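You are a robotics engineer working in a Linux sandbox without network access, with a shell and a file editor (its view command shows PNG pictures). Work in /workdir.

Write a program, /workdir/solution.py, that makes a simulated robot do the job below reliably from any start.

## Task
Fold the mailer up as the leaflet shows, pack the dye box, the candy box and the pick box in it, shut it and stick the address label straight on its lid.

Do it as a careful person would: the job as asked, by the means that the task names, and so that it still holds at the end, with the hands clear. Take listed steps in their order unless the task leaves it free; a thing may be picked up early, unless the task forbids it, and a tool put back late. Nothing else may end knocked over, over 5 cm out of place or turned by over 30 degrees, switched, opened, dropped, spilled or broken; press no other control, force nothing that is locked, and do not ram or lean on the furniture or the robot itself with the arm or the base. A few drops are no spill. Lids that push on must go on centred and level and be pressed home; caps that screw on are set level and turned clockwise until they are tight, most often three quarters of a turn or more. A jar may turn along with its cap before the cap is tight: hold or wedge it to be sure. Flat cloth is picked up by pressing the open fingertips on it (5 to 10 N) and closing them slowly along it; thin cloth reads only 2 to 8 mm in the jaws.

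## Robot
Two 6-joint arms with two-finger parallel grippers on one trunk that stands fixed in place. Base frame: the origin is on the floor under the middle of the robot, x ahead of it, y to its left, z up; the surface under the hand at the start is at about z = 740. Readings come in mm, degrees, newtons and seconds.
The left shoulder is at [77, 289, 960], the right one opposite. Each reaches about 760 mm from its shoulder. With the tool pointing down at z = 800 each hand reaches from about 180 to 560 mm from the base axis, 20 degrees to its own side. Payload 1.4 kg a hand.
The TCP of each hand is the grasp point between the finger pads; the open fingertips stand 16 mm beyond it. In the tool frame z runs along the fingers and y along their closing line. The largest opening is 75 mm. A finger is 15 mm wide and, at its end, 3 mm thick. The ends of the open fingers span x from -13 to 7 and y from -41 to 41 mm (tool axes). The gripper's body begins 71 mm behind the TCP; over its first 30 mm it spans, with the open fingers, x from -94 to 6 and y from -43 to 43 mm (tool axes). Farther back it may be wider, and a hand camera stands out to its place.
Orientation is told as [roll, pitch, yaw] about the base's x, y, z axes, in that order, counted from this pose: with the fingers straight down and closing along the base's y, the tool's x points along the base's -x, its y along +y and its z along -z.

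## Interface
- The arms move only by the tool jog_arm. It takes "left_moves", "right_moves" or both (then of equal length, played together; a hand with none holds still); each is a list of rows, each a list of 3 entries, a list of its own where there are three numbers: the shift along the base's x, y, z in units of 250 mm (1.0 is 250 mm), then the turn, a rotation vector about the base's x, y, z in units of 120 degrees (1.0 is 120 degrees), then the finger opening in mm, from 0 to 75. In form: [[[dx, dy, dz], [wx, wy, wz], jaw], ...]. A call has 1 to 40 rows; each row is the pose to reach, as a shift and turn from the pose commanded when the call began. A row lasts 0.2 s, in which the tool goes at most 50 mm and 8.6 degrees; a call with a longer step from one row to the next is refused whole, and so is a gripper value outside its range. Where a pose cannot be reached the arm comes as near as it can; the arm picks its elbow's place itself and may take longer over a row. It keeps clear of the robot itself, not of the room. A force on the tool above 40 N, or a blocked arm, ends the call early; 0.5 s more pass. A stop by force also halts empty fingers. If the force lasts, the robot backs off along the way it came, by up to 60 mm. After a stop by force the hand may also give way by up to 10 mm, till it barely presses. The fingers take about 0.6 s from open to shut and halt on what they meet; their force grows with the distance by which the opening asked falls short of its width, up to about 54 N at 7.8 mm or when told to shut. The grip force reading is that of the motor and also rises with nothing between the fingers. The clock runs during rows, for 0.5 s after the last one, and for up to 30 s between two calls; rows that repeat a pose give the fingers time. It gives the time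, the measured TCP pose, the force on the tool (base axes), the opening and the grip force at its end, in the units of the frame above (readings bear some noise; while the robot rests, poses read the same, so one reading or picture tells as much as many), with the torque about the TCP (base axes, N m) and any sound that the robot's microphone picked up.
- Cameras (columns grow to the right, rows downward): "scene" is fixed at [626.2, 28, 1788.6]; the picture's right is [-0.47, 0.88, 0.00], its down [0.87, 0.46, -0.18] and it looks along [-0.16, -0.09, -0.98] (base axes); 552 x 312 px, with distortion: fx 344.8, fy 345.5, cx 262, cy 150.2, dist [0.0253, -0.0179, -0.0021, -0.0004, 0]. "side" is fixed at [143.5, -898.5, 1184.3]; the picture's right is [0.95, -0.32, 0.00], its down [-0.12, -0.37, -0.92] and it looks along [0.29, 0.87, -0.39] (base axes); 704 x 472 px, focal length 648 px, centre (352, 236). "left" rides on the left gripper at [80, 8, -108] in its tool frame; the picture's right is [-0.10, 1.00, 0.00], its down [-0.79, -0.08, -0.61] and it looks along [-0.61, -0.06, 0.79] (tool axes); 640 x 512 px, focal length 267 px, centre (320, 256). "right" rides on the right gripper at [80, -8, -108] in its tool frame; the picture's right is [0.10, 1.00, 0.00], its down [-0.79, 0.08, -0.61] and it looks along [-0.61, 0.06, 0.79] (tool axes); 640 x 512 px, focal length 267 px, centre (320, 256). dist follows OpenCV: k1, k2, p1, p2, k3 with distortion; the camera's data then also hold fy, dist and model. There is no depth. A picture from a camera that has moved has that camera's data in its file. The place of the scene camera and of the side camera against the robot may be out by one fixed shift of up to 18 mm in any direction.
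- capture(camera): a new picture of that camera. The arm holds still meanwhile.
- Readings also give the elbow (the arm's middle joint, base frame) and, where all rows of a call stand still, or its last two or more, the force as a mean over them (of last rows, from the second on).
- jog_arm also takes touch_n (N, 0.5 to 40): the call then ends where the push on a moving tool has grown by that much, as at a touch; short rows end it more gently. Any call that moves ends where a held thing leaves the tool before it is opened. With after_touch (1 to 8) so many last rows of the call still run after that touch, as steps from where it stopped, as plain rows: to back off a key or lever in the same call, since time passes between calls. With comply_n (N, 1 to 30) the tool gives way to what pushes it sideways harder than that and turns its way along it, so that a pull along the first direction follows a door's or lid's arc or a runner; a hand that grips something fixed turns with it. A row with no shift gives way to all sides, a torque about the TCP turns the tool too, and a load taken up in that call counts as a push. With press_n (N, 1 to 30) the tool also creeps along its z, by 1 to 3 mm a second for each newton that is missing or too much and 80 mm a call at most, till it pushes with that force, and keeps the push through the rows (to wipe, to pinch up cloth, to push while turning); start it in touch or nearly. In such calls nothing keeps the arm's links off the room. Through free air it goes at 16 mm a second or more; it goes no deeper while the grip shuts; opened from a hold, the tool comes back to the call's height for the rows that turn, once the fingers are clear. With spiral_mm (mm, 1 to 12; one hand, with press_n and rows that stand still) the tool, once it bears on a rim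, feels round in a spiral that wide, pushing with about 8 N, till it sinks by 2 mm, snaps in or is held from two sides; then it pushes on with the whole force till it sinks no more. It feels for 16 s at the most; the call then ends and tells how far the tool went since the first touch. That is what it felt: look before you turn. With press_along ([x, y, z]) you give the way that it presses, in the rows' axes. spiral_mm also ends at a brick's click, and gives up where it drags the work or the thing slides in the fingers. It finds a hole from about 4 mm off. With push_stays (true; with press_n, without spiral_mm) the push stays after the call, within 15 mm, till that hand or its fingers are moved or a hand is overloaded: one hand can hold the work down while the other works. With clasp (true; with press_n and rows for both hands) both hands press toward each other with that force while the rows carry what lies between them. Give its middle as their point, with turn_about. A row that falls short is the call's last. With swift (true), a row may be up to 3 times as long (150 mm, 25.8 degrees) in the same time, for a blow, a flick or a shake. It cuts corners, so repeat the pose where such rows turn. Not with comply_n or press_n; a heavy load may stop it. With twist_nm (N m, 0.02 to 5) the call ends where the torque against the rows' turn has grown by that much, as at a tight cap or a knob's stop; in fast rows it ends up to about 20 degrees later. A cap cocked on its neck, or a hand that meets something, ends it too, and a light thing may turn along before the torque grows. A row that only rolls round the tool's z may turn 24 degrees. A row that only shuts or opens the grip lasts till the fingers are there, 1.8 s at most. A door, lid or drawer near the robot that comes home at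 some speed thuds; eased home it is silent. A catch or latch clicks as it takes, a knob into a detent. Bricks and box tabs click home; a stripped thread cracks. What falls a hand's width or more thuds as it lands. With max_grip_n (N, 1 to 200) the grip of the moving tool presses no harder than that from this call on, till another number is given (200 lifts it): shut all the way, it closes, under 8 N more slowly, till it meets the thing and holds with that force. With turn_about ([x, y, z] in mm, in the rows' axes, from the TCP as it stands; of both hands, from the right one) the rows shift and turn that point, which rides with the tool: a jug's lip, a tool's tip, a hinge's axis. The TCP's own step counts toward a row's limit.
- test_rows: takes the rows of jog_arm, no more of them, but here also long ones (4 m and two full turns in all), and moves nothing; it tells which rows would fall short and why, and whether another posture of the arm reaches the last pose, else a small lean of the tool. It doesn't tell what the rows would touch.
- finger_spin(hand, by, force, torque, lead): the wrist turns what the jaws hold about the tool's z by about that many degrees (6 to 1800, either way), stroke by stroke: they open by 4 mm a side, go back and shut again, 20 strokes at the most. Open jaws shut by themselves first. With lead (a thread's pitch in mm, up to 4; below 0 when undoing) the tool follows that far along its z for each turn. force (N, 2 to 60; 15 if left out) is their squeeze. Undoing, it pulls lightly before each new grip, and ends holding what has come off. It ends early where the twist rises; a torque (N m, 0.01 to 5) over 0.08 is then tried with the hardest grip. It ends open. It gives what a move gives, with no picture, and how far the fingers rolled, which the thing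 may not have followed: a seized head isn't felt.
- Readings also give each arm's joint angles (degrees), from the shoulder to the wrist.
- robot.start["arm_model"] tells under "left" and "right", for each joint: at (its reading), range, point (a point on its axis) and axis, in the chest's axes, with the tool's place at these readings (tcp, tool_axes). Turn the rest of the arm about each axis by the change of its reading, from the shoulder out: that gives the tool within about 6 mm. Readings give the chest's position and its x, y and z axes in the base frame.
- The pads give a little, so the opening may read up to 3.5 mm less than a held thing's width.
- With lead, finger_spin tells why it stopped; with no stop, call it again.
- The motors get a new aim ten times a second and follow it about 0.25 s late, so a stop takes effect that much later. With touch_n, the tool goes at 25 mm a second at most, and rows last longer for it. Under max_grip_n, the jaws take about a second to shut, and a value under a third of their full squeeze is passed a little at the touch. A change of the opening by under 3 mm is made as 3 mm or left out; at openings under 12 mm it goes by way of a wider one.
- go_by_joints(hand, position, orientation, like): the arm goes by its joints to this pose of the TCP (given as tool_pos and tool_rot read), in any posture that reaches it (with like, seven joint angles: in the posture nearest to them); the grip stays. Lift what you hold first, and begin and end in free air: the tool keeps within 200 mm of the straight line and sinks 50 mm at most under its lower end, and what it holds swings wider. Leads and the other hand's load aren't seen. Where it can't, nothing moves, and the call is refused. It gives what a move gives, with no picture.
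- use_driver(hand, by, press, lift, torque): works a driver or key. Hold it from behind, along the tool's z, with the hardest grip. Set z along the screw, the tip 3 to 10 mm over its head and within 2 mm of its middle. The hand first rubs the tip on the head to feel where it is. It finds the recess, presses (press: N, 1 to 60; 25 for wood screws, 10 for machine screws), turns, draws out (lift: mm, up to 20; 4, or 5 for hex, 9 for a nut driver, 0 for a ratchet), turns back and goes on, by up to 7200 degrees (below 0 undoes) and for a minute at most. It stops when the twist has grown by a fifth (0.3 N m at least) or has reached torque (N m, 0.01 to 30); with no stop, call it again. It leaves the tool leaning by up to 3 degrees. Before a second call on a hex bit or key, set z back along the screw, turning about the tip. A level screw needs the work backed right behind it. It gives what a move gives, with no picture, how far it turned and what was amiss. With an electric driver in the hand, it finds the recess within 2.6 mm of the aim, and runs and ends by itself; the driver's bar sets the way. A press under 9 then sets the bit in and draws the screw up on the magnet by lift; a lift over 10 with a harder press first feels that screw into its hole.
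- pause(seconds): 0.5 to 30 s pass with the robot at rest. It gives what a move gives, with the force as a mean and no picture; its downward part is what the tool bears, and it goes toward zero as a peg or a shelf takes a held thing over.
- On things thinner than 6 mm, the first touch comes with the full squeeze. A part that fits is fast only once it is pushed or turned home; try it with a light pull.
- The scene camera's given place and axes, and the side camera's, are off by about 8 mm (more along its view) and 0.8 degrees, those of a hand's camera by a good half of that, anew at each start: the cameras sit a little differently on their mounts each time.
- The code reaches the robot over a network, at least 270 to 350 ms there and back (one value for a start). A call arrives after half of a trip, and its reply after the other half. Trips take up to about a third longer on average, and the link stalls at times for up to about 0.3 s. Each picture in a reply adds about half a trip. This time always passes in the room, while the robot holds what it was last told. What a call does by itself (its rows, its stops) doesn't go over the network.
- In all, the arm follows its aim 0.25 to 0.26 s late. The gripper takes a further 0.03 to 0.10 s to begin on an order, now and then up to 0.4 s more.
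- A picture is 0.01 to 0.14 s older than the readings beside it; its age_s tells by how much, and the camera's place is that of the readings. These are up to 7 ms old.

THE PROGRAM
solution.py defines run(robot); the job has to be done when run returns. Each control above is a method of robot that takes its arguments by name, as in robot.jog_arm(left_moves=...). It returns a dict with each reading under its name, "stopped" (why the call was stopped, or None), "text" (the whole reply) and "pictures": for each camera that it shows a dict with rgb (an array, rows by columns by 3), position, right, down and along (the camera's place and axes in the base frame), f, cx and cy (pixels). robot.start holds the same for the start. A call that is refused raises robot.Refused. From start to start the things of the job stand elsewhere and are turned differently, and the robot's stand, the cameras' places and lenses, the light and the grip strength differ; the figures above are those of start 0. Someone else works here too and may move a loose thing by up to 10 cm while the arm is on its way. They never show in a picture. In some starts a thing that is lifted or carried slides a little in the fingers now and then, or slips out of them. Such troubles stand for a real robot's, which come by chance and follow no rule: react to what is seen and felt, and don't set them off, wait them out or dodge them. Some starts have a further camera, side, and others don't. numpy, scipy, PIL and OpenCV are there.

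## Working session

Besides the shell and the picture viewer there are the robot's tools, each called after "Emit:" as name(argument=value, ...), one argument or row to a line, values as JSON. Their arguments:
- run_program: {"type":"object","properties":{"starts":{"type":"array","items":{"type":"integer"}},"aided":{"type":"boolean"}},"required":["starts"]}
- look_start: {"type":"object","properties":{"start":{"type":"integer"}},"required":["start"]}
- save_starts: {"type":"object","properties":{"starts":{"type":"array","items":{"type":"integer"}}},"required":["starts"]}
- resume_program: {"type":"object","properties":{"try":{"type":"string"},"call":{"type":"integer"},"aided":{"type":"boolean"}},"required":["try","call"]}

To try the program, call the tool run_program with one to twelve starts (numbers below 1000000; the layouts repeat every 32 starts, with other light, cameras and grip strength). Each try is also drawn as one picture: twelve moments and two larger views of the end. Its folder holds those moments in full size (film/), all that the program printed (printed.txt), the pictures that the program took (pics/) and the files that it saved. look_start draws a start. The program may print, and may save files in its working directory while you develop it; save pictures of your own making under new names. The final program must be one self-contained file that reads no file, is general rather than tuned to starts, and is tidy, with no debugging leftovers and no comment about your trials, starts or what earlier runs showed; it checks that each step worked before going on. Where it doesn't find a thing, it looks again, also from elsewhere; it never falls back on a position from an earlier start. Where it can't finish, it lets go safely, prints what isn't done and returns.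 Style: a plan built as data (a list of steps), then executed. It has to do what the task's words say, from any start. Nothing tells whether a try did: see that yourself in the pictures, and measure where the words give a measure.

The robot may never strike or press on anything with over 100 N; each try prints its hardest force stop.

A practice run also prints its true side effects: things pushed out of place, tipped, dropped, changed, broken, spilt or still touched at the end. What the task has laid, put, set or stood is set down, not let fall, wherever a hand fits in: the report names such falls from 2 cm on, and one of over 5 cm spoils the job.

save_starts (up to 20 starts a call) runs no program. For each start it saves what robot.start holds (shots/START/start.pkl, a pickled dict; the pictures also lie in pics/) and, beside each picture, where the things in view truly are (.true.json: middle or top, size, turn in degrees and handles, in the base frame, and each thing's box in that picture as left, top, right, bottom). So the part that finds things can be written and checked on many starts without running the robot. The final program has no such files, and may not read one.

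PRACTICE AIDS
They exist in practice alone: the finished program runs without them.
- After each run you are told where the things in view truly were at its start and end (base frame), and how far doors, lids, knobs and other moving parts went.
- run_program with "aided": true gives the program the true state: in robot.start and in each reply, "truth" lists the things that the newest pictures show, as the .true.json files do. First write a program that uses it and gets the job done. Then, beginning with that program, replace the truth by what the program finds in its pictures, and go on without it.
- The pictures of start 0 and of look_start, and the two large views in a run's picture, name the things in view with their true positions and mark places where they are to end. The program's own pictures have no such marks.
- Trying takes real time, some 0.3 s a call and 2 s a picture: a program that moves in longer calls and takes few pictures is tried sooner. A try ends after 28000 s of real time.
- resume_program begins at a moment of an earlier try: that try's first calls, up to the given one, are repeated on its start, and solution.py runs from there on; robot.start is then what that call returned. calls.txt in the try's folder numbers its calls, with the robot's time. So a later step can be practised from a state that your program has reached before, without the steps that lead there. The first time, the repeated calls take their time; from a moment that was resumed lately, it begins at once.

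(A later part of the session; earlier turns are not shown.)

View /workdir/ends143_scene.png

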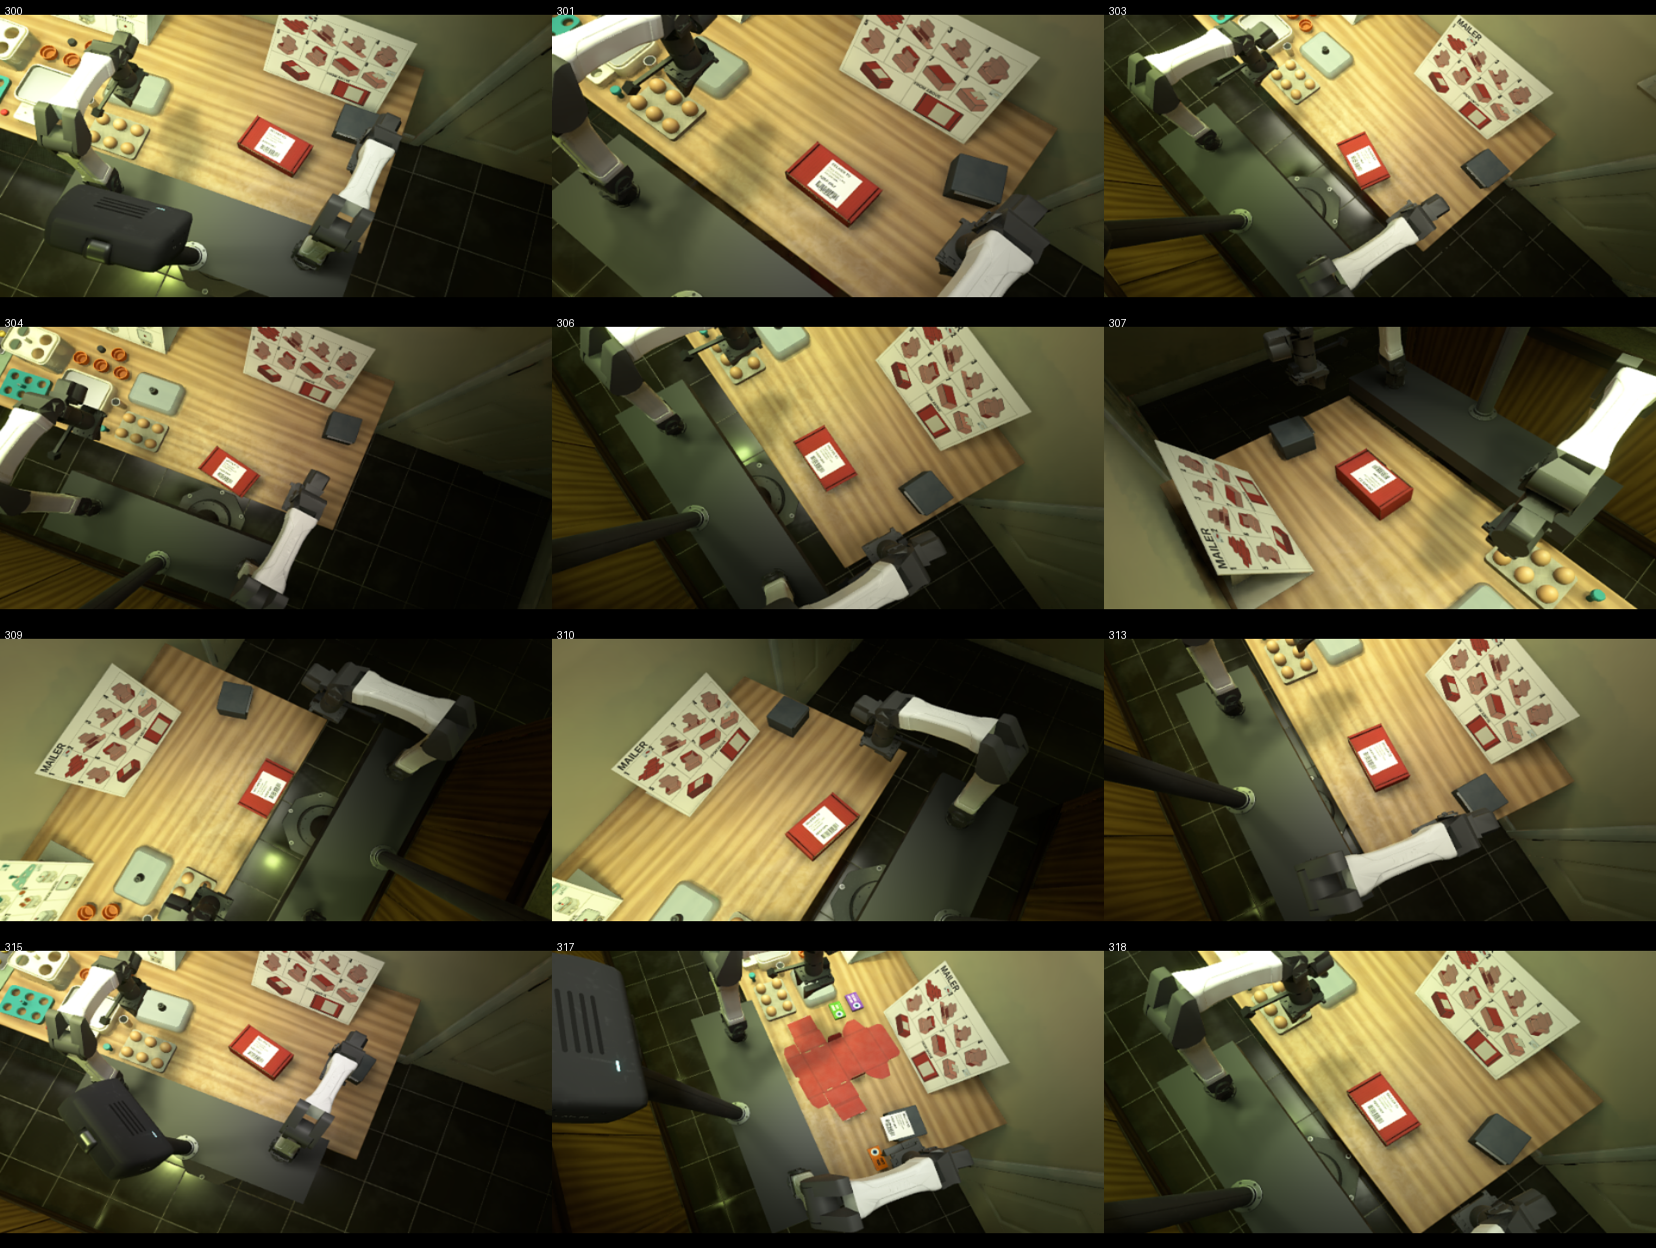

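View /workdir/ends143_hand.png

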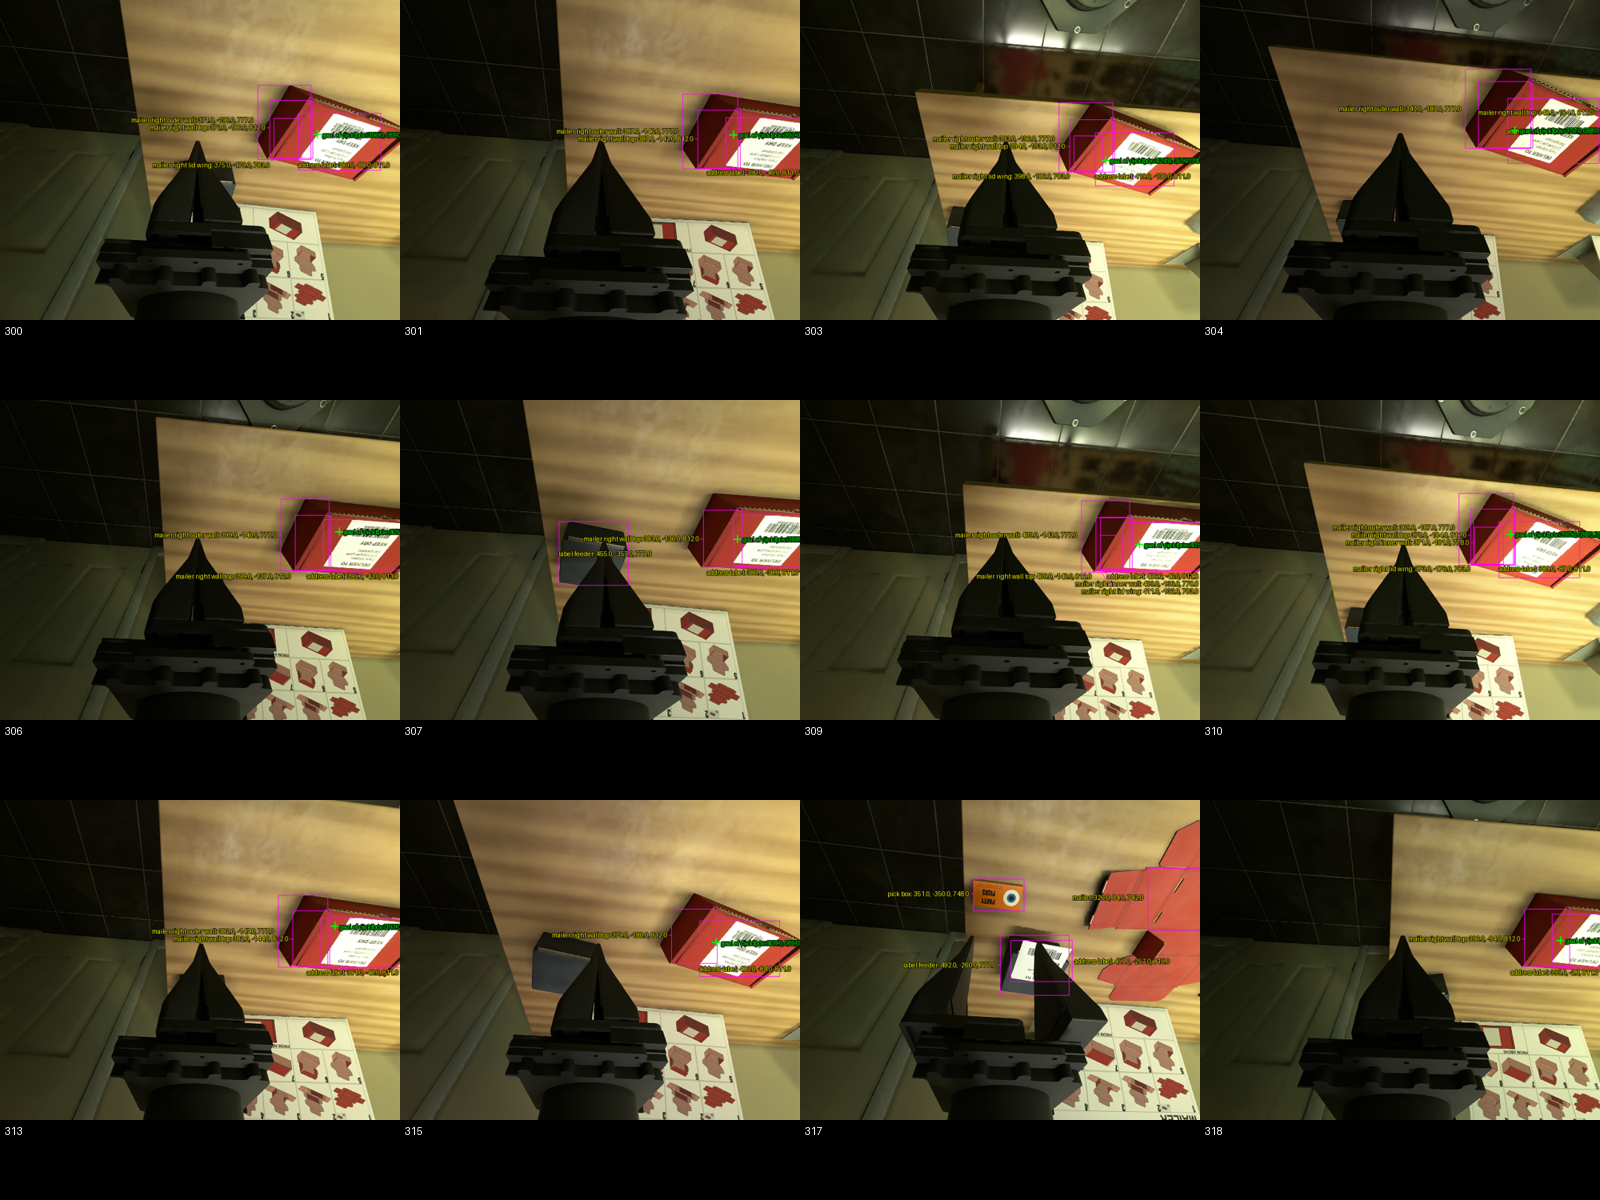

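```bash
cd /workdir; cat src/z_plan.py; cat src/g_place.py
```

```text
# ---------------------------------------------------------------- the plan

PLAN = [
    ("look round", survey, ()),
    ("lay the blank out", lay_out, ()),
    ("fold the right back ear", fold_back_ear, ("right",)),
    ("crease the right inner wall", crease_inner_wall, ("right",)),
    ("fold the left back ear", fold_back_ear, ("left",)),
    ("crease the left inner wall", crease_inner_wall, ("left",)),
    ("crease the front wall", crease_front_wall, ()),
    ("fold the front wall", fold_front_wall, ()),
    ("fold the right front ear", fold_front_ear, ("right",)),
    ("fold the left front ear", fold_front_ear, ("left",)),
    ("lift the back wall", raise_back_wall, ("left", BACK_WALL[1])),
    ("raise the back wall", raise_back_wall, ("right", BACK_WALL[2])),
    ("stand the back wall up", raise_back_wall, ("left", BACK_WALL[3])),
    ("set the back wall upright", set_back_wall_upright, ()),
    ("roll the right wall", fold_right_wall, ()),
    ("roll the left wall", fold_left_wall, ()),
    ("pack the dye box", pack_box, ("dye box",)),
    ("pack the candy box", pack_box, ("candy box",)),
    ("pack the pick box", pack_box, ("pick box",)),
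    ("fold the right wing", fold_wing, ("right",)),
    ("fold the left wing", fold_wing, ("left",)),
    ("fold the tuck flap", fold_flap, ()),
    ("shut the lid", shut_lid, ()),
    ("take the label", take_label, ()),
    ("stick the label on", stick_label, ()),
    ("press the label down", press_label, ()),
]


def let_go(job):
    """Opens the fingers a little and takes the hands up, clear of the work, but for one that keeps the back wall up."""
    for hand in job.rig.hands:
        for _ in range(0 if hand is job.keeper else 3):
            try:
                hand.nudge((0, 0, 4), speed=20, max_grip_n=200)
                hand.leave(min(75, hand.opening + 28), np.clip(180 - hand.spot().tip[2], 1, 70))
                rest(hand)
                break
            except Trouble as trouble:
                print(f"While letting go: {trouble}")


def perform(job, title, action, arguments, attempts=3):
    """Does one step of the plan, and begins it anew if it goes wrong. Tells whether it is done."""
    for _ in range(attempts):
        try:
            action(job, *[getattr(job.rig, str(argument), argument) for argument in arguments])
            return True
        except Trouble as trouble:
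            print(f"Could not {title}: {trouble}")
            let_go(job)
    return False


def run(robot):
    job = Job(robot)
    for index, step in enumerate(PLAN):
        if not perform(job, *step):
            job.keeper = None
            let_go(job)
            print("Not done:", ", ".join(title for title, _, _ in PLAN[index:]))
            return


# ---------------------------------------------------------------- choosing places

LOCAL = Frame(0, 0, 0)
SLAB = vec(174, TABLE + 120)    # the arms keep off the robot's foot up to this edge: x and z


def clearance(beside, above):
    """The least distance from a block, of points that are so far beside it and above it; negative within it."""
    return (np.hypot(np.maximum(beside, 0), np.maximum(above, 0)) + np.minimum(np.maximum(beside, above), 0)).min()


class Demand:
    """What some work asks of a place: that the hands reach its spots, and room for them and for what they work on."""

    def __init__(self, job, spots, body, foot, avoid=None, obstacles=None):
        self.table, self.body, self.obstacles = job.table, body, obstacles
        self.avoid = avoid or job.table.clear_of([box_outline(*box) for box in job.boxes.items()])
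        self.poses = [(hand.side, *hand.pose(spot, LOCAL)) for hand, spot in spots]
        hands = np.vstack([np.vstack(gripper_parts(spot.jaw)) @ axes.T + position - LOCAL.origin
                           for (_, spot), (_, position, axes) in zip(spots, self.poses)])
        self.hands = hands[hands[:, 2] < max(150, hands[:, 2].min() + 1)]
        self.low = np.vstack([points[points[:, 2] < BOX_HEIGHT + 20] for points in (body, hands)])
        self.foot = np.vstack([foot, *(hand.mirror @ spot.tip for hand, spot in spots if spot.tip[2] < 6)])

    def margins(self, place):
        """How much there is to spare, in degrees of the joints' ranges or in units of 4 mm."""
        axes, shift, table = place.axes, vec(place.x, place.y, 0), self.table
        reach = min(leeway(side, axes @ position + shift, axes @ turn) for side, position, turn in self.poses)
        body, hands, low, foot = map(place.to_base, (self.body, self.hands, self.low, self.foot))
        lengths = (clearance(table.room(hands), self.hands[:, 2] - CLUTTER), table.room(body).min() + 8,
                   clearance(self.avoid(low), self.low[:, 2] - BOX_HEIGHT) + 8, table.inset(foot).min() + 8,
                   table.inset(body).min() + 110, clearance(*(hands[:, ::2] - SLAB).T))
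        if self.obstacles is not None:
            lengths += (min(gap(self.obstacles, side, axes @ position + shift, axes @ turn, 70) for side, position, turn in self.poses),)
        return np.r_[reach, vec(*lengths) / 4]

    def allows(self, place):
        """Whether the hands get to their spots at all."""
        reach, things, _, _, _, _, slab, *card = self.margins(place)
        return min(reach - 2, things + 5, slab, *card) > 0

    def cost(self, place):
        margins = self.margins(place)
        return float((np.maximum(0, 8 - margins) ** 2 + 40 * np.maximum(0, 2 - margins)).sum())


def mailer_demand(job, spots, mailer=None, avoid=None):
    body = dense((mailer or job.mailer).changed((0, 0, 0)).polygons()) - LOCAL.origin
    return Demand(job, spots, body[body[:, 2] < CLUTTER + 10], rectangle(200, 90, shift=14), avoid)


def best_station(job, demand, near):
    """The best place for the mailer, facing the robot and not needlessly far from a given one."""
    def score(values):
        place = Frame(*values)
        return -demand.cost(place) - (place.distance(near) / 60) ** 2 - ((place.yaw + 90) / 8) ** 2

    grid = corners(job.table.front + np.arange(50, 300, 25), range(-150, 151, 30), range(-126, -53, 12))
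    return Frame(*climb(score, max(grid, key=score), (12, 15, 6))[0])


def blend(keys, step=15):
    """Places along a way through these (x, y, yaw), about so many mm or a third as many degrees apart."""
    legs = [np.linspace(a, b, 2 + int(np.abs((b - a) * (1, 1, 3)).max() / step))[1:] for a, b in zip(keys, keys[1:])]
    return np.vstack(legs)


def route(job, goal):
    """A way for the flat blank to a place, turning about its middle where there is most room."""
    middle, mailer = vec(0, 63, 0), job.mailer
    outline = (dense([panel.outline for panel in PANELS.values()], 25) - middle) @ (1, 1j, 0)
    start, end = mailer.to_base(middle)[:2], goal.to_base(middle)[:2]
    short = wrap(goal.yaw - mailer.yaw)

    def cost(way):
        points = (way[:, :2] @ (1, 1j))[:, None] + np.exp(1j * np.radians(way[:, 2:])) * outline
        points = np.dstack([points.real, points.imag])
        tight = np.maximum(0, 25 - job.table.room(points).min(axis=1))
        overhang = np.maximum(0, -20 - job.table.inset(points).min(axis=1))
        return tight.max() ** 2 + (tight ** 2).sum() / 20 + overhang.max() ** 2 / 100 + 3 * len(way)

    vias = [(start + end) / 2, *(end + corners(range(-120, 41, 20), range(-150, 151, 30)))]
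    ways = [blend([vec(*start, mailer.yaw), vec(*via, mailer.yaw + share * turn),
                   vec(*via, mailer.yaw + (1 - share) * turn), vec(*end, mailer.yaw + turn)])
            for turn in (short, short - math.copysign(360, short)) if abs(turn) < 230 for via in vias for share in (0, 0.25, 0.5)]
    return [Frame(*(way[:2] - (rz(way[2]) @ middle)[:2]), wrap(way[2])) for way in min(ways, key=cost)]


def carry(job, hand, spot, way):
    """Takes the mailer along a way by the hold that the hand has on it."""
    if way:
        goals = [hand.command(spot.shifted(z=3), place) for place in [job.mailer] + way]
        job.mailer.put(way[-1])
        hand.follow(goals + [hand.command(spot)], speed=80, spin=25, rest=1)


def straight_way(start, goal):
    return [Frame(*values) for values in blend([vec(start.x, start.y, start.yaw), vec(goal.x, goal.y, goal.yaw)], 30)]


def way_to_station(job, spots):
    """The way to a better place for the work at these spots; empty if the present one will do."""
    demand = mailer_demand(job, spots)
    goal = best_station(job, demand, job.mailer)
    return [] if demand.cost(job.mailer) < demand.cost(goal) + 6 else straight_way(job.mailer, goal)
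```

```bash
cd /workdir; cat src/h_fold.py
```

```text
# ---------------------------------------------------------------- folding: poses

@dataclass
class Leaf:
    """A panel that lies flat, as a hand takes it."""
    crease: str
    hinge: tuple
    out: tuple          # from the hinge to the free edge
    length: float
    turn: np.ndarray    # the hand's, with a finger on each side of the panel
    gap: float          # how far behind the hinge the one finger stands
    squeeze: float
    press: float
    shove: float = 3.6  # the arm's push toward the hinge

    def folded(self, angle):
        return rotation(np.cross((*self.out, 0), (0, 0, 1)) * angle)

    def astride(self, angle, jaw, behind, height=2.8, press=0, grip=None, shoving=True):
        """One finger on the card behind the hinge, and the hand turned up about it by an angle."""
        out = vec(*self.out, 0)
        push = -out * self.shove * shoving * press / self.press - (0, 0, press)
        finger = -int(np.sign(out @ self.turn[:, 0]))
        return Spot(vec(*self.hinge, height) - out * behind, self.folded(angle) @ self.turn, jaw, push, finger, grip).raised()

    def pinched(self, angle, radius, jaw=0):
        """The fingers on both faces of the panel as it stands at an angle."""
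        tip = vec(*self.hinge, HALF) + self.folded(angle) @ (*self.out, 0) * radius
        return Spot(tip, self.folded(angle - 90) @ self.turn, jaw)

    def strokes(self):
        return [self.astride(angle, 75, self.gap) for angle in (0, 44)]


def back_ear(hand, sign=1, flip=0, lean=25):
    name = hand.name if sign > 0 else hand.other.name
    return Leaf(f"{name} back ear", (100 * sign, 92), (sign, 0), 53.5, rx(lean) @ rz(flip), 9, 5.5, 18)


def inner_wall(hand):
    return Leaf(f"{hand.name} inner wall", (180.1, 0), (1, 0), 67.2, rx(10), 4.5, 7, 18)


def front_wall(u=50, lean=10):
    return Leaf("front wall", (u, -59), (0, -1), 69.5, ry(lean) @ rz(90), 2, 11, 14, 9)


BACK_WALL, TIPPED_UP = (0, 28, 56, 84), 64       # the back wall comes up in three stages
ON_BASE = Spot((70, 0, 2), ry(12), 20).pressing(12)
ON_SIDE = Spot((150, 10, 2), ry(10), 20).pressing(10)
ON_FLAT_FRONT = Spot((30, -76, 2), rx(15) @ ry(22) @ rz(90)).raised().pressing(18)
ON_WALL = Spot((100, -18, 48), rx(29))
ON_FRONT = Spot((68, -59.5, 45), ry(30) @ rz(90))


def ear_push(angle, radius=40, force=0):
    """Shut fingers against the outer face of a back ear."""
    normal = polar(angle + 90)
    u, z = vec(100, HALF + 2) + radius * polar(angle) - 3 * normal
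    return Spot((u, 92, z), rx(20) @ ry(np.interp(angle, (60, 150), (25, 8))), push=(force * normal[0], 0, force * normal[1]))


def front_ear_hold(angle, jaw=0, yaw=None):
    """The fingers from above on a front ear, once the front wall stands."""
    turn = rx(4) @ rz((angle if yaw is None else yaw) - 90)
    return Spot(vec(100, -59, HALF) + rx(4) @ (*(34 * polar(angle)), 42), turn, jaw)


def back_ear_hold(wall, lean, ear=90, jaw=0):
    """The fingers on a standing back ear, with the back wall at an angle and the hand leaning back from it by another."""
    tip = vec(0, 59, HALF) + rx(wall) @ (100 + 37 * polar(ear)[0], 26, 37 * polar(ear)[1])
    return Spot(tip, rx(wall) @ ry(90 - ear) @ rx(lean), jaw).backed(-8)


def tipped_up(angle, ear=90, jaw=0):
    """The same hold, with the blank tipped up about the front wall's hinge."""
    hold, hinge = back_ear_hold(-angle / 6, 4, ear, jaw), vec(0, -59, HALF)
    return replace(hold, tip=hinge + rx(angle) @ (hold.tip - hinge), turn=rx(angle) @ hold.turn)


def at_side(u, z, lean, jaw, back, push=(0, 0, 0)):
    """The inner fingertip at a side wall; the farther the hand leans back, the farther it reaches along the wall."""
    return Spot((u, np.interp(back, (27, 50), (-20, 30)), z), rx(back) @ ry(lean), jaw, push, -1)


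def on_roll(outer, inner, radius, lean, jaw, force, back):
    """The inner finger against the inner wall, with the outer wall at one angle and the inner one folded on by another."""
    normal = polar(outer + inner - 90)
    top = vec(103.3, HALF) + 70 * polar(outer) + 6.8 * polar(outer + max(inner / 4, min(90, inner - 42)))
    u, z = top + radius * polar(outer + inner) + HALF * normal
    return at_side(u, z, lean, jaw, back, (-force * normal[0], 0, -force * normal[1]))


def on_rolled(jaw, height=31, force=0):
    """The fingers astride a rolled wall, with the palm over its top."""
    return Spot((min(99.5, 106 - jaw / 2), 28, height), rx(50), jaw).pressing(force)


WALL_PARTS = ("outer wall", "wall top", "inner wall")
ROLL_START = [at_side(u, z, lean, 0, 10) for u, z, lean in ((265, 80, 30), (270, 28, 42), (265, 10, 42), (225, 10, 42))]
ROLL_UP = [at_side(200, 13, 42, 0, 10), on_roll(24, 28, 15, 42, 0, 0, 14),
           on_roll(55, 26, 15, 42, 30, 3, 22), on_roll(86, 26, 15, 42, 60, 5, 27)]
ROLL_IN = [at_side(87, 90, 40, 56, 27, (-6, 0, -2)), at_side(72, 83, 36, 50, 27, (-3, 0, -3)),
           on_roll(90, 95, 34, 30, 48, 5, 34), on_roll(90, 120, 38, 16, 48, 5, 44), on_roll(90, 145, 42, 4, 42, 4, 50)]


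def rolled(hand):
    """The creases' angles once the side wall at this hand is home."""
    own = {"outer wall": 90, "wall top": 85, "inner wall": 95, "back ear": 90, "front ear": 90}
    return {"front wall": 90, "back wall": 90, **{f"{hand.name} {part}": angle for part, angle in own.items()}}


def done_by(hand, spots, hold=None):
    return [(hand, spot) for spot in spots] + ([(hand.other, hold)] if hold else [])


def side_work(job):
    hand = job.rig.right
    spots = back_ear(hand, lean=30).strokes() + inner_wall(hand).strokes() + [ear_push(35, 62), ear_push(158), ON_BASE]
    return done_by(hand, spots) + done_by(hand.other, spots)


def tipping_work(hand):
    return done_by(hand, [tipped_up(0), tipped_up(TIPPED_UP)], ON_FLAT_FRONT)


def front_stroke_work(hand):
    return done_by(hand, [front_wall().astride(angle, 75, 6) for angle in (0, 40)], ON_SIDE)


def front_wall_work(hand):
    return done_by(hand, [front_wall(20, 35).pinched(angle, 34) for angle in (66, 100, 148)])


def raising_work(job):
    hands = (job.rig.left, job.rig.right, job.rig.left)
    return [(hand, back_ear_hold(wall, 37 - last)) for hand, first, last in zip(hands, BACK_WALL, BACK_WALL[1:]) for wall in (first, last)]


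def ear_work(job):
    """The front ears, the back wall and the right wall are all done at one place."""
    spots = [front_ear_hold(angle) for angle in (14, 90, 158)] + [ON_SIDE]
    return done_by(job.rig.left, spots) + done_by(job.rig.right, spots) + raising_work(job) + roll_work(job.rig.right)


def roll_work(hand):
    return done_by(hand, ROLL_START + ROLL_UP + ROLL_IN[::2] + [on_rolled(10, 26)], ON_WALL if hand.side > 0 else None)
```

```bash
cd /workdir; cat src/b_arm.py
```

```text
# ---------------------------------------------------------------- arms

TIP = 16.0                                              # fingertips beyond the TCP
WRIST = vec(44, 0, 166.3)                               # the TCP from the wrist, in tool axes
CAMERA_PITCH = 37.7
DOWN = (0, 0, -1)
LEVEL = np.diag([-1.0, 1.0, -1.0])                      # tool axes at roll, pitch, yaw = 0
PLAIN = vec((0, -1, 0), (-1, 0, 0), (0, 0, -1))         # the same in a frame at a yaw of -90
JOINT_RANGE = vec((-148, 173), (-88, 118), (22, 175), (-88, 88), (2, 178), (-118, 118))
STIFFNESS = vec(320, 320, 320, 36, 15, 12)              # N m per radian
SAG = vec(0, 1.5, 0.8, 3.1, 8.0, 1.7)                   # bend beyond the readings, per metre of the hand's lever
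FOOT = corners((120, 170), range(-450, 451, 30), (TABLE + 70, TABLE + 118))     # the robot's foot, which the arms keep off
SHOULDERS = vec(*[(*(55 * polar(angle) + (60, y)), z) for angle, y, z in corners(range(-100, 101, 20), (-300, 300), range(880, 1001, 30))])
FINGER = ((16, -5.5, 2), (-6, -29, 5.5), (-28, -56, 14), (-44, -94, 23), (-55, -94, 24.5))  # z, least x, thickness


def forward(side, angles):
    """TCP, tool axes, joint points and joint axes of the left (side 1) or right (side -1) arm."""
    y = 300 * side
    points = vec((60, y, 960), (80, y, 960), (80, y, 1224), (20, y, 1469), (20, y, 1543), (20, y, 1543))
    axes = vec((0, 0, -side), (0, 1, 0), (0, 1, 0), (0, 1, 0), (-side, 0, 0), (0, 1, 0))
    turn, shift = UPRIGHT, np.zeros(3)
    for i, angle in enumerate(angles):
        step = rotation(axes[i] * angle)
        placed = turn @ points[i] + shift
        axes[i], turn = turn @ axes[i], turn @ step
        shift, points[i] = placed - turn @ points[i], placed
    return turn @ vec(64, 133.7 * side, 1543) + shift, turn @ vec((1, 0, 0), (0, 0, -side), (0, side, 0)), points, axes


def inverse(side, position, axes):
    """Joint angles for a tool pose, or None beyond the arm's length."""
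    wx, wy, wz = (position - axes @ WRIST - (60, 300 * side, 960)).tolist()
    (xx, yx, zx), (xy, yy, zy), (xz, yz, zz) = axes.tolist()
    swing = math.atan2(wy, wx)
    cos, sin = math.cos(swing), math.sin(swing)
    pitch = math.atan2(zx * cos + zy * sin, zz) % math.tau
    out, up = math.hypot(wx, wy) - 20 - 74 * math.sin(pitch), wz - 74 * math.cos(pitch)
    upper, fore = 264, math.hypot(60, 245)
    bend = (out ** 2 + up ** 2 - upper ** 2 - fore ** 2) / (2 * upper * fore)
    if abs(bend) > 1:
        return None
    bend = math.acos(bend)
    shoulder = math.atan2(out, up) - math.atan2(fore * math.sin(bend), upper + fore * math.cos(bend))
    elbow = bend + math.atan2(60, 245)
    tilt = math.acos(max(-1, min(1, side * (zx * sin - zy * cos))))
    a, b, c = cos * math.cos(pitch), sin * math.cos(pitch), -math.sin(pitch)
    roll = side * math.atan2(a * yx + b * yy + c * yz, a * xx + b * xy + c * xz)
    return np.degrees((-side * swing, shoulder, elbow, pitch - shoulder - elbow, tilt, roll))


def leeway(side, position, axes):
    """How far the joints stay within their ranges."""
    angles = inverse(side, position, axes)
    if angles is None:
        return -60.0
    return min((angles - JOINT_RANGE[:, 0]).min(), (JOINT_RANGE[:, 1] - angles).min())


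def within_reach(side, position, axes):
    """The pose itself, or the nearest one pitched or rolled about the fingertips that the arm reaches."""
    if leeway(side, position, axes) > 0.5:
        return position, axes
    tip = position + TIP * axes[:, 2]
    across = vec(300 * side - tip[1], tip[0] - 60, 0)
    for angle, way in itertools.product(range(1, 50), (0, 180, 90, 270, 45, 135, 225, 315)):
        turned = rotation(angle * polar(way) @ (across / np.linalg.norm(across), axes[:, 2])) @ axes
        if leeway(side, tip - TIP * turned[:, 2], turned) > 0.5:
            return tip - TIP * turned[:, 2], turned
    raise OutOfReach("a pose is out of reach")


def levers(side, angles, point=None):
    """Joint torques in N m per newton at a point, or else at the hand's centre of mass."""
    position, axes, points, joint_axes = forward(side, angles)
    point = position - axes @ (30, 0, 85) if point is None else point
    return np.cross(joint_axes, (point - points) / 1000)


class Calibration:
    """How an arm truly stands: shift and turn of its base, joint offsets, shift and turn of its camera."""
    USUAL = vec(1.8, 0, -1, 0, -1, 0, 0, 0.2, 0.1, 0.1, 0, 0, 0, 0, 0, 0, 0, 0)
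    SPREAD = vec(9, 2.5, 1, 0.35, 0.5, 0.4, 0.5, 0.5, 0.4, 1.9, 1.6, 2.8, 3, 3.5, 12, 0.4, 0.4, 0.4)

    def __init__(self, side, values=USUAL):
        self.side, self.values, self.offsets = side, values, values[6:12]
        self.mount = np.r_[ry(-CAMERA_PITCH) @ values[12:15], values[15:]]
        shoulder = vec(60, 300 * side, 960)
        self.turn = rotation(values[3:6])
        self.shift = values[:3] + shoulder - self.turn @ shoulder

    def bend(self, angles):
        return self.offsets + SAG * (levers(self.side, angles) @ DOWN)

    def true_pose(self, angles):
        """TCP, tool axes and joint points at these joint readings."""
        position, axes, points, _ = forward(self.side, angles + self.bend(angles))
        return self.turn @ position + self.shift, self.turn @ axes, points @ self.turn.T + self.shift

    def readings(self, position, axes):
        """The joint readings at which the tool truly has this pose, or a near one."""
        angles = inverse(self.side, *within_reach(self.side, self.turn.T @ (position - self.shift), self.turn.T @ axes))
        return angles - self.bend(angles)

    def camera_pose(self, view):
        """Where the hand's camera truly was for a picture."""
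        (read, read_axes), (position, axes, _) = forward(self.side, view.angles)[:2], self.true_pose(view.angles)
        position = position + axes @ (read_axes.T @ (view.given.position - read) + self.mount[:3])
        return position, axes @ rotation(self.mount[3:]) @ read_axes.T @ view.given.axes

    def fingertip_pixels(self, view):
        """Where the open fingertips show in a picture."""
        position, axes = forward(self.side, view.angles)[:2]
        camera = view.given.moved(np.r_[axes @ self.mount[:3], axes @ self.mount[3:]])
        return camera.project(corners((6,), (-39.2, 39.2), (15.5,)) @ axes.T + position)


def gripper_parts(jaw):
    """The gripper as convex sets of points in tool axes: finger pieces, body, motor and camera."""
    parts = [np.vstack([corners((x, 6.5), (sign * jaw / 2, sign * (jaw / 2 + thick)), (z,)) for z, x, thick in pair])
             for pair in zip(FINGER, FINGER[1:]) for sign in (1, -1)]
    motor = vec(*[(*(30 * polar(angle) - (44, 0)), z) for angle in range(0, 360, 45) for z in (-81, -205)])
    return parts + [corners((-94, 7), (-43, 43), (-53, -81)), motor, corners((-15, 108), (-20, 20), (-106, -140))]


def gap(points, side, position, axes, jaw):
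    """How far the gripper and the wrist's motor are from the nearest of these points; negative if one is within them."""
    half = max(43, jaw / 2 + 24)
    middles = vec((-11, 0, 5), (-25, 0, -17), (-44, 0, -54), (-44, 0, -160), (46, 0, -123))
    sizes = vec((18, jaw / 2 + 6, 11), (32, jaw / 2 + 14, 11), (51, half, 27), (30, 30, 80), (62, 20, 17))
    wrist = position - axes @ WRIST
    out = np.cross(axes[:, 2], (300 * side - wrist[1], wrist[0] - 60, 0))
    out /= np.linalg.norm(out)
    motor = np.abs((points - wrist - 52 * out) @ np.c_[out, axes[:, 2], np.cross(out, axes[:, 2])]) - (52, 33, 33)
    beyond = np.vstack([motor, *(np.abs((points - position) @ axes - middles[:, None]) - sizes[:, None])])
    return (np.linalg.norm(np.maximum(beyond, 0), axis=1) + np.minimum(beyond.max(axis=1), 0)).min()


def between(start, end, step, turn_step):
    """Evenly spaced poses after one pose up to another."""
    shift, turn = end[0] - start[0], rotation_vector(end[1] @ start[1].T)
    count = math.ceil(max(np.linalg.norm(shift) / step, np.linalg.norm(turn) / turn_step, 1e-6))
    return [(start[0] + share * shift, rotation(share * turn) @ start[1]) for share in np.arange(1, count + 1) / count]


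@dataclass
class Spot:
    """A pose of the hand, given by where a fingertip is."""
    tip: tuple
    turn: np.ndarray = None     # from fingers down, closing along u
    jaw: float = 0
    push: tuple = (0, 0, 0)     # force that the tip is to exert
    finger: int = 0             # which tip: 0 midway; unturned, 1 is the outer and -1 the inner one
    grip: float = None          # opening to ask for, where the card is to keep the fingers at jaw

    def __post_init__(self):
        self.tip = np.array(self.tip, float)
        self.turn = UPRIGHT if self.turn is None else self.turn

    def shifted(self, u=0, v=0, z=0):
        return replace(self, tip=self.tip + (u, v, z))

    def backed(self, distance):
        """The same pose, drawn back along the fingers."""
        return replace(self, tip=self.tip + distance * self.turn[:, 2])

    def centred(self):
        """The same pose, given by the point between the fingertips."""
        return replace(self, tip=self.tip - self.turn[:, 0] * self.finger * self.jaw / 2, finger=0)

    def raised(self):
        """Higher by as much as a leaning fingertip's corner hangs below its middle."""
        return self.shifted(z=6 * abs(self.turn[2, 1]))

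    def pressing(self, force):
        return replace(self, push=(0, 0, -force))

    def opened(self, jaw):
        return replace(self, jaw=jaw, grip=None)


class Hand:
    """One arm. It keeps track of its commanded pose and allows for the give of its joints."""

    def __init__(self, rig, name, frame):
        self.rig, self.name, self.frame = rig, name, frame
        self.side = 1 if name == "left" else -1
        self.mirror = np.diag([-self.side, 1.0, 1.0])
        self.calibration, self.wood = Calibration(self.side), None
        self.slip = None    # where the fingers last lost what they held
        self.aim, self.sure, self.jaw = self.reading(), True, min(75.0, self.opening)

    @property
    def other(self):
        return self.rig.right if self.side == 1 else self.rig.left

    @property
    def opening(self):
        return self.rig.last[self.name + "_opening"]

    @property
    def force(self):
        return np.linalg.norm(self.rig.last[self.name + "_contact_force"])

    @contextmanager
    def working_in(self, frame):
        usual, self.frame = self.frame, frame
        try:
            yield
        finally:
            self.frame = usual

    def reading(self):
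        turn = Rotation.from_euler("xyz", self.rig.last[self.name + "_tool_rot"], degrees=True).as_matrix()
        return vec(*self.rig.last[self.name + "_tool_pos"]), turn @ LEVEL

    def angles(self):
        return inverse(self.side, *self.reading())

    def true_pose(self):
        return self.calibration.true_pose(self.angles())

    def spot(self, finger=0):
        """Where the hand is now, in its frame."""
        position, axes = self.true_pose()[:2]
        turn = self.mirror @ self.frame.axes.T @ axes @ np.diag([1, -self.side, 1]) @ PLAIN.T
        tip = self.mirror @ self.frame.to_local(position) + turn @ vec(finger * self.opening / 2, 0, -TIP)
        return Spot(tip, turn, self.opening, finger=finger, grip=self.jaw)

    def pose(self, spot, frame=None):
        """TCP and tool axes for a spot."""
        frame = frame or self.frame
        centre = spot.tip - spot.turn @ vec(spot.finger * spot.jaw / 2, 0, -TIP)
        axes = frame.axes @ self.mirror @ spot.turn @ PLAIN @ np.diag([1, -self.side, 1])
        return frame.to_base(self.mirror @ centre), axes

    def leeway(self, spots, frame=None):
        return min(leeway(self.side, *self.pose(spot, frame)) for spot in spots)

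    def command(self, spot, frame=None):
        """The pose and opening to command so that the hand comes to the spot and pushes as it says."""
        frame = frame or self.frame
        angles = self.calibration.readings(*self.pose(spot, frame))
        position, axes = forward(self.side, angles)[:2]
        tip = position + axes @ (0, self.side * spot.finger * spot.jaw / 2, TIP)
        torque = levers(self.side, angles, tip) @ frame.axes @ self.mirror @ spot.push
        position, axes = forward(self.side, angles + np.degrees(torque / STIFFNESS))[:2]
        return position, axes, spot.jaw if spot.grip is None else spot.grip

    def push(self):
        """The force that the fingertips exert, from how far the joints trail their command."""
        position, axes = self.reading()
        angles, aimed = self.angles(), inverse(self.side, *within_reach(self.side, *self.aim))
        weight = 1 / vec(1, 1, 1, 0.15, 0.1, 0.1)
        lever = levers(self.side, angles, position + TIP * axes[:, 2]) * weight[:, None]
        force = np.linalg.lstsq(lever, np.radians(aimed - angles) * STIFFNESS * weight, rcond=None)[0]
        return self.mirror @ self.frame.axes.T @ force

    def go(self, *spots, **options):
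        return self.follow([self.command(spot) for spot in spots], **options)

    def risk(self, pose, jaw, obstacles):
        """Grows as a pose comes near to obstacles or to the ends of the joints' ranges."""
        return max(0, 25 - gap(obstacles, self.side, *pose, jaw)) ** 2 + 30 * max(0, 2 - leeway(self.side, *pose))

    def travel(self, spot, speed=240, rest=0):
        """Goes to a spot through free air, over or round the mailer and the other hand."""
        mailer, obstacles = self.rig.mailer, self.rig.obstacles(self)
        start, goal, jaw = self.true_pose()[:2], self.pose(spot), max(spot.jaw, self.opening)

        def moved(pose, height, out=-np.inf, front=np.inf):
            u, v, z = self.mirror @ mailer.to_local(pose[0])
            return mailer.to_base(self.mirror @ (max(u, out), min(v, front), max(z, height))), pose[1]

        def cost(way):
            legs = list(zip([start] + way, way + [goal]))
            if max(np.linalg.norm(rotation_vector(a[1] @ b[1].T)) for a, b in legs) > 160:
                return np.inf
            return sum(self.risk(pose, jaw, obstacles) + 3 for leg in legs for pose in between(*leg, 30, 12))

        end = self.command(spot)
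        halfway = forward(self.side, (self.angles() + self.calibration.readings(*goal)) / 2)[1]
        ways = [[], [((start[0] + goal[0]) / 2, halfway)]]
        for height in (120, 200, 260):
            first, last = moved(start, height), moved(goal, height)
            ways += [[first], [last], [first, last], [first, ((first[0] + last[0]) / 2, halfway), last],
                     [first, moved(start, height, 290), moved(goal, height, 290), last]]
            ways += [[first, (moved(start, height, 280, -50)[0], axes), last] for axes in (start[1], goal[1], halfway)]
        vias = [(*forward(self.side, self.calibration.readings(*pose))[:2], self.jaw) for pose in min(ways, key=cost)]
        self.follow(vias + [end], speed=speed, rest=rest)
        if not self.sure:
            self.anchor()
            self.follow([end], speed=speed, rest=rest)

    def grip(self, jaw, rest=3, **options):
        return self.follow([(*self.aim, jaw)], rest=rest, **options)

    def nudge(self, shift, **options):
        return self.follow([(self.aim[0] + shift, self.aim[1], self.jaw)], **options)

    def follow(self, goals, speed=200, spin=40, rest=0, **options):
        """Moves through commanded poses, then stands still for so many rows. Returns what was heard."""
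        rows = [(*within_reach(self.side, *pose), goal[2])
                for start, goal in zip([self.aim] + goals, goals) for pose in between(start, goal, speed / 5, spin / 5)]
        rows += rows[-1:] * rest
        heard = ""
        while rows:
            rows = [(*pose, row[2]) for last, row in zip([self.aim] + rows, rows) for pose in between(last, row, 49, 8.4)]
            done = self.send(rows[:40], options)
            rows, heard = rows[done:], heard + str(self.rig.last.get("heard") or "")
        return heard

    def send(self, rows, options):
        """One jog call. Returns how many of the rows are done."""
        start, start_axes = self.aim
        moves = [[((position - start) / 250).tolist(), (rotation_vector(axes @ start_axes.T) / 120).tolist(), float(jaw)]
                 for position, axes, jaw in rows]
        reply = self.rig.call("jog_arm", **{self.name + "_moves": moves}, **options)
        stopped = str(reply["stopped"] or "")
        row = re.search(r"row (\d+)", stopped)
        done = min(max(int(row.group(1)), 1), len(rows)) if row else len(rows)
        position, axes, self.jaw = rows[done - 1]
        reached = self.reading()
        if "press_n" in options:
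            position, self.sure = vec(*position[:2], reached[0][2] - max(0, reply[self.name + "_contact_force"][2]) / 2), False
        self.aim = position, axes
        for hand in self.rig.hands if stopped else ():
            hand.aim, hand.sure = hand.reading(), False
        if "left the tool" in stopped:
            self.slip = Frame(*reached[0][:2])
        elif stopped:
            raise Trouble(f"the {self.name} hand was stopped: {stopped}")
        if "out of reach" in reply["text"]:
            short = max(np.linalg.norm(position - reached[0]), 2.5 * np.linalg.norm(rotation_vector(axes @ reached[1].T)))
            self.aim, self.sure = reached if short > 14 else self.aim, False
            if short > 28:
                raise OutOfReach(f"the {self.name} hand does not get to where it is sent")
        return done

    def miss(self, spot, speed=60):
        """Goes to a spot in free air. Returns how far the joints' friction keeps the tip from it."""
        self.go(spot, speed=speed, rest=2)
        return np.clip(spot.tip - self.spot(spot.finger).tip, -7, 7)

    def settle(self, spot):
        """Lowers the fingertips till they press as the spot says. Returns how much higher than the spot that is."""
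        height, touch = 3.0, [spot.pressing(0).shifted(z=-3)] * 2
        for _ in range(4):
            self.go(*touch, spot.shifted(z=height), speed=30, rest=1)
            excess, touch = spot.push[2] + max(-self.push()[2], self.force - 9) - 3, []
            if abs(excess) < 3:
                break
            height += np.clip(excess / 4, -3, 3)
        return height

    def pinch(self, spot, **options):
        """Shuts the fingers on card."""
        self.go(spot, rest=4, max_grip_n=200, **options)
        if self.opening < 1:
            raise Trouble(f"the {self.name} hand missed the card")

    def swing(self, spots, force, frames=itertools.repeat(None), **options):
        """Moves on from the first spot through the others while it presses the work down on the table."""
        goals = [self.command(spot, frame) for spot, frame in zip(spots, frames)]
        sunk = vec(0, 0, self.aim[0][2] - goals[0][0][2])
        return self.follow([(position + sunk, axes, jaw) for position, axes, jaw in goals[1:]], speed=60, spin=25,
                           press_n=force, press_along=DOWN, **options)

    def leave(self, jaw=24, distance=90):
        """Lets go and draws back along the fingers, or upward if the robot's foot is near."""
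        self.grip(jaw, max_grip_n=200)
        back = -distance * self.aim[1][:, 2]
        clear = gap(FOOT, self.side, self.aim[0] + back, self.aim[1], jaw) > 20
        with suppress(OutOfReach):
            self.nudge(back if clear else (0, 0, 0.8 * distance), speed=150, rest=1)
        self.anchor()

    def anchor(self):
        """Makes the commanded pose certain again after pressing. The hand has to be in free air."""
        position, axes = self.reading()
        angles = Rotation.from_matrix(axes @ LEVEL).as_euler("xyz", degrees=True)
        with suppress(Trouble):
            self.rig.call("go_by_joints", hand=self.name, position=position.tolist(), orientation=angles.tolist(),
                          like=self.rig.last[self.name + "_joint angles"])
            self.aim, self.sure = (position, axes), True
```

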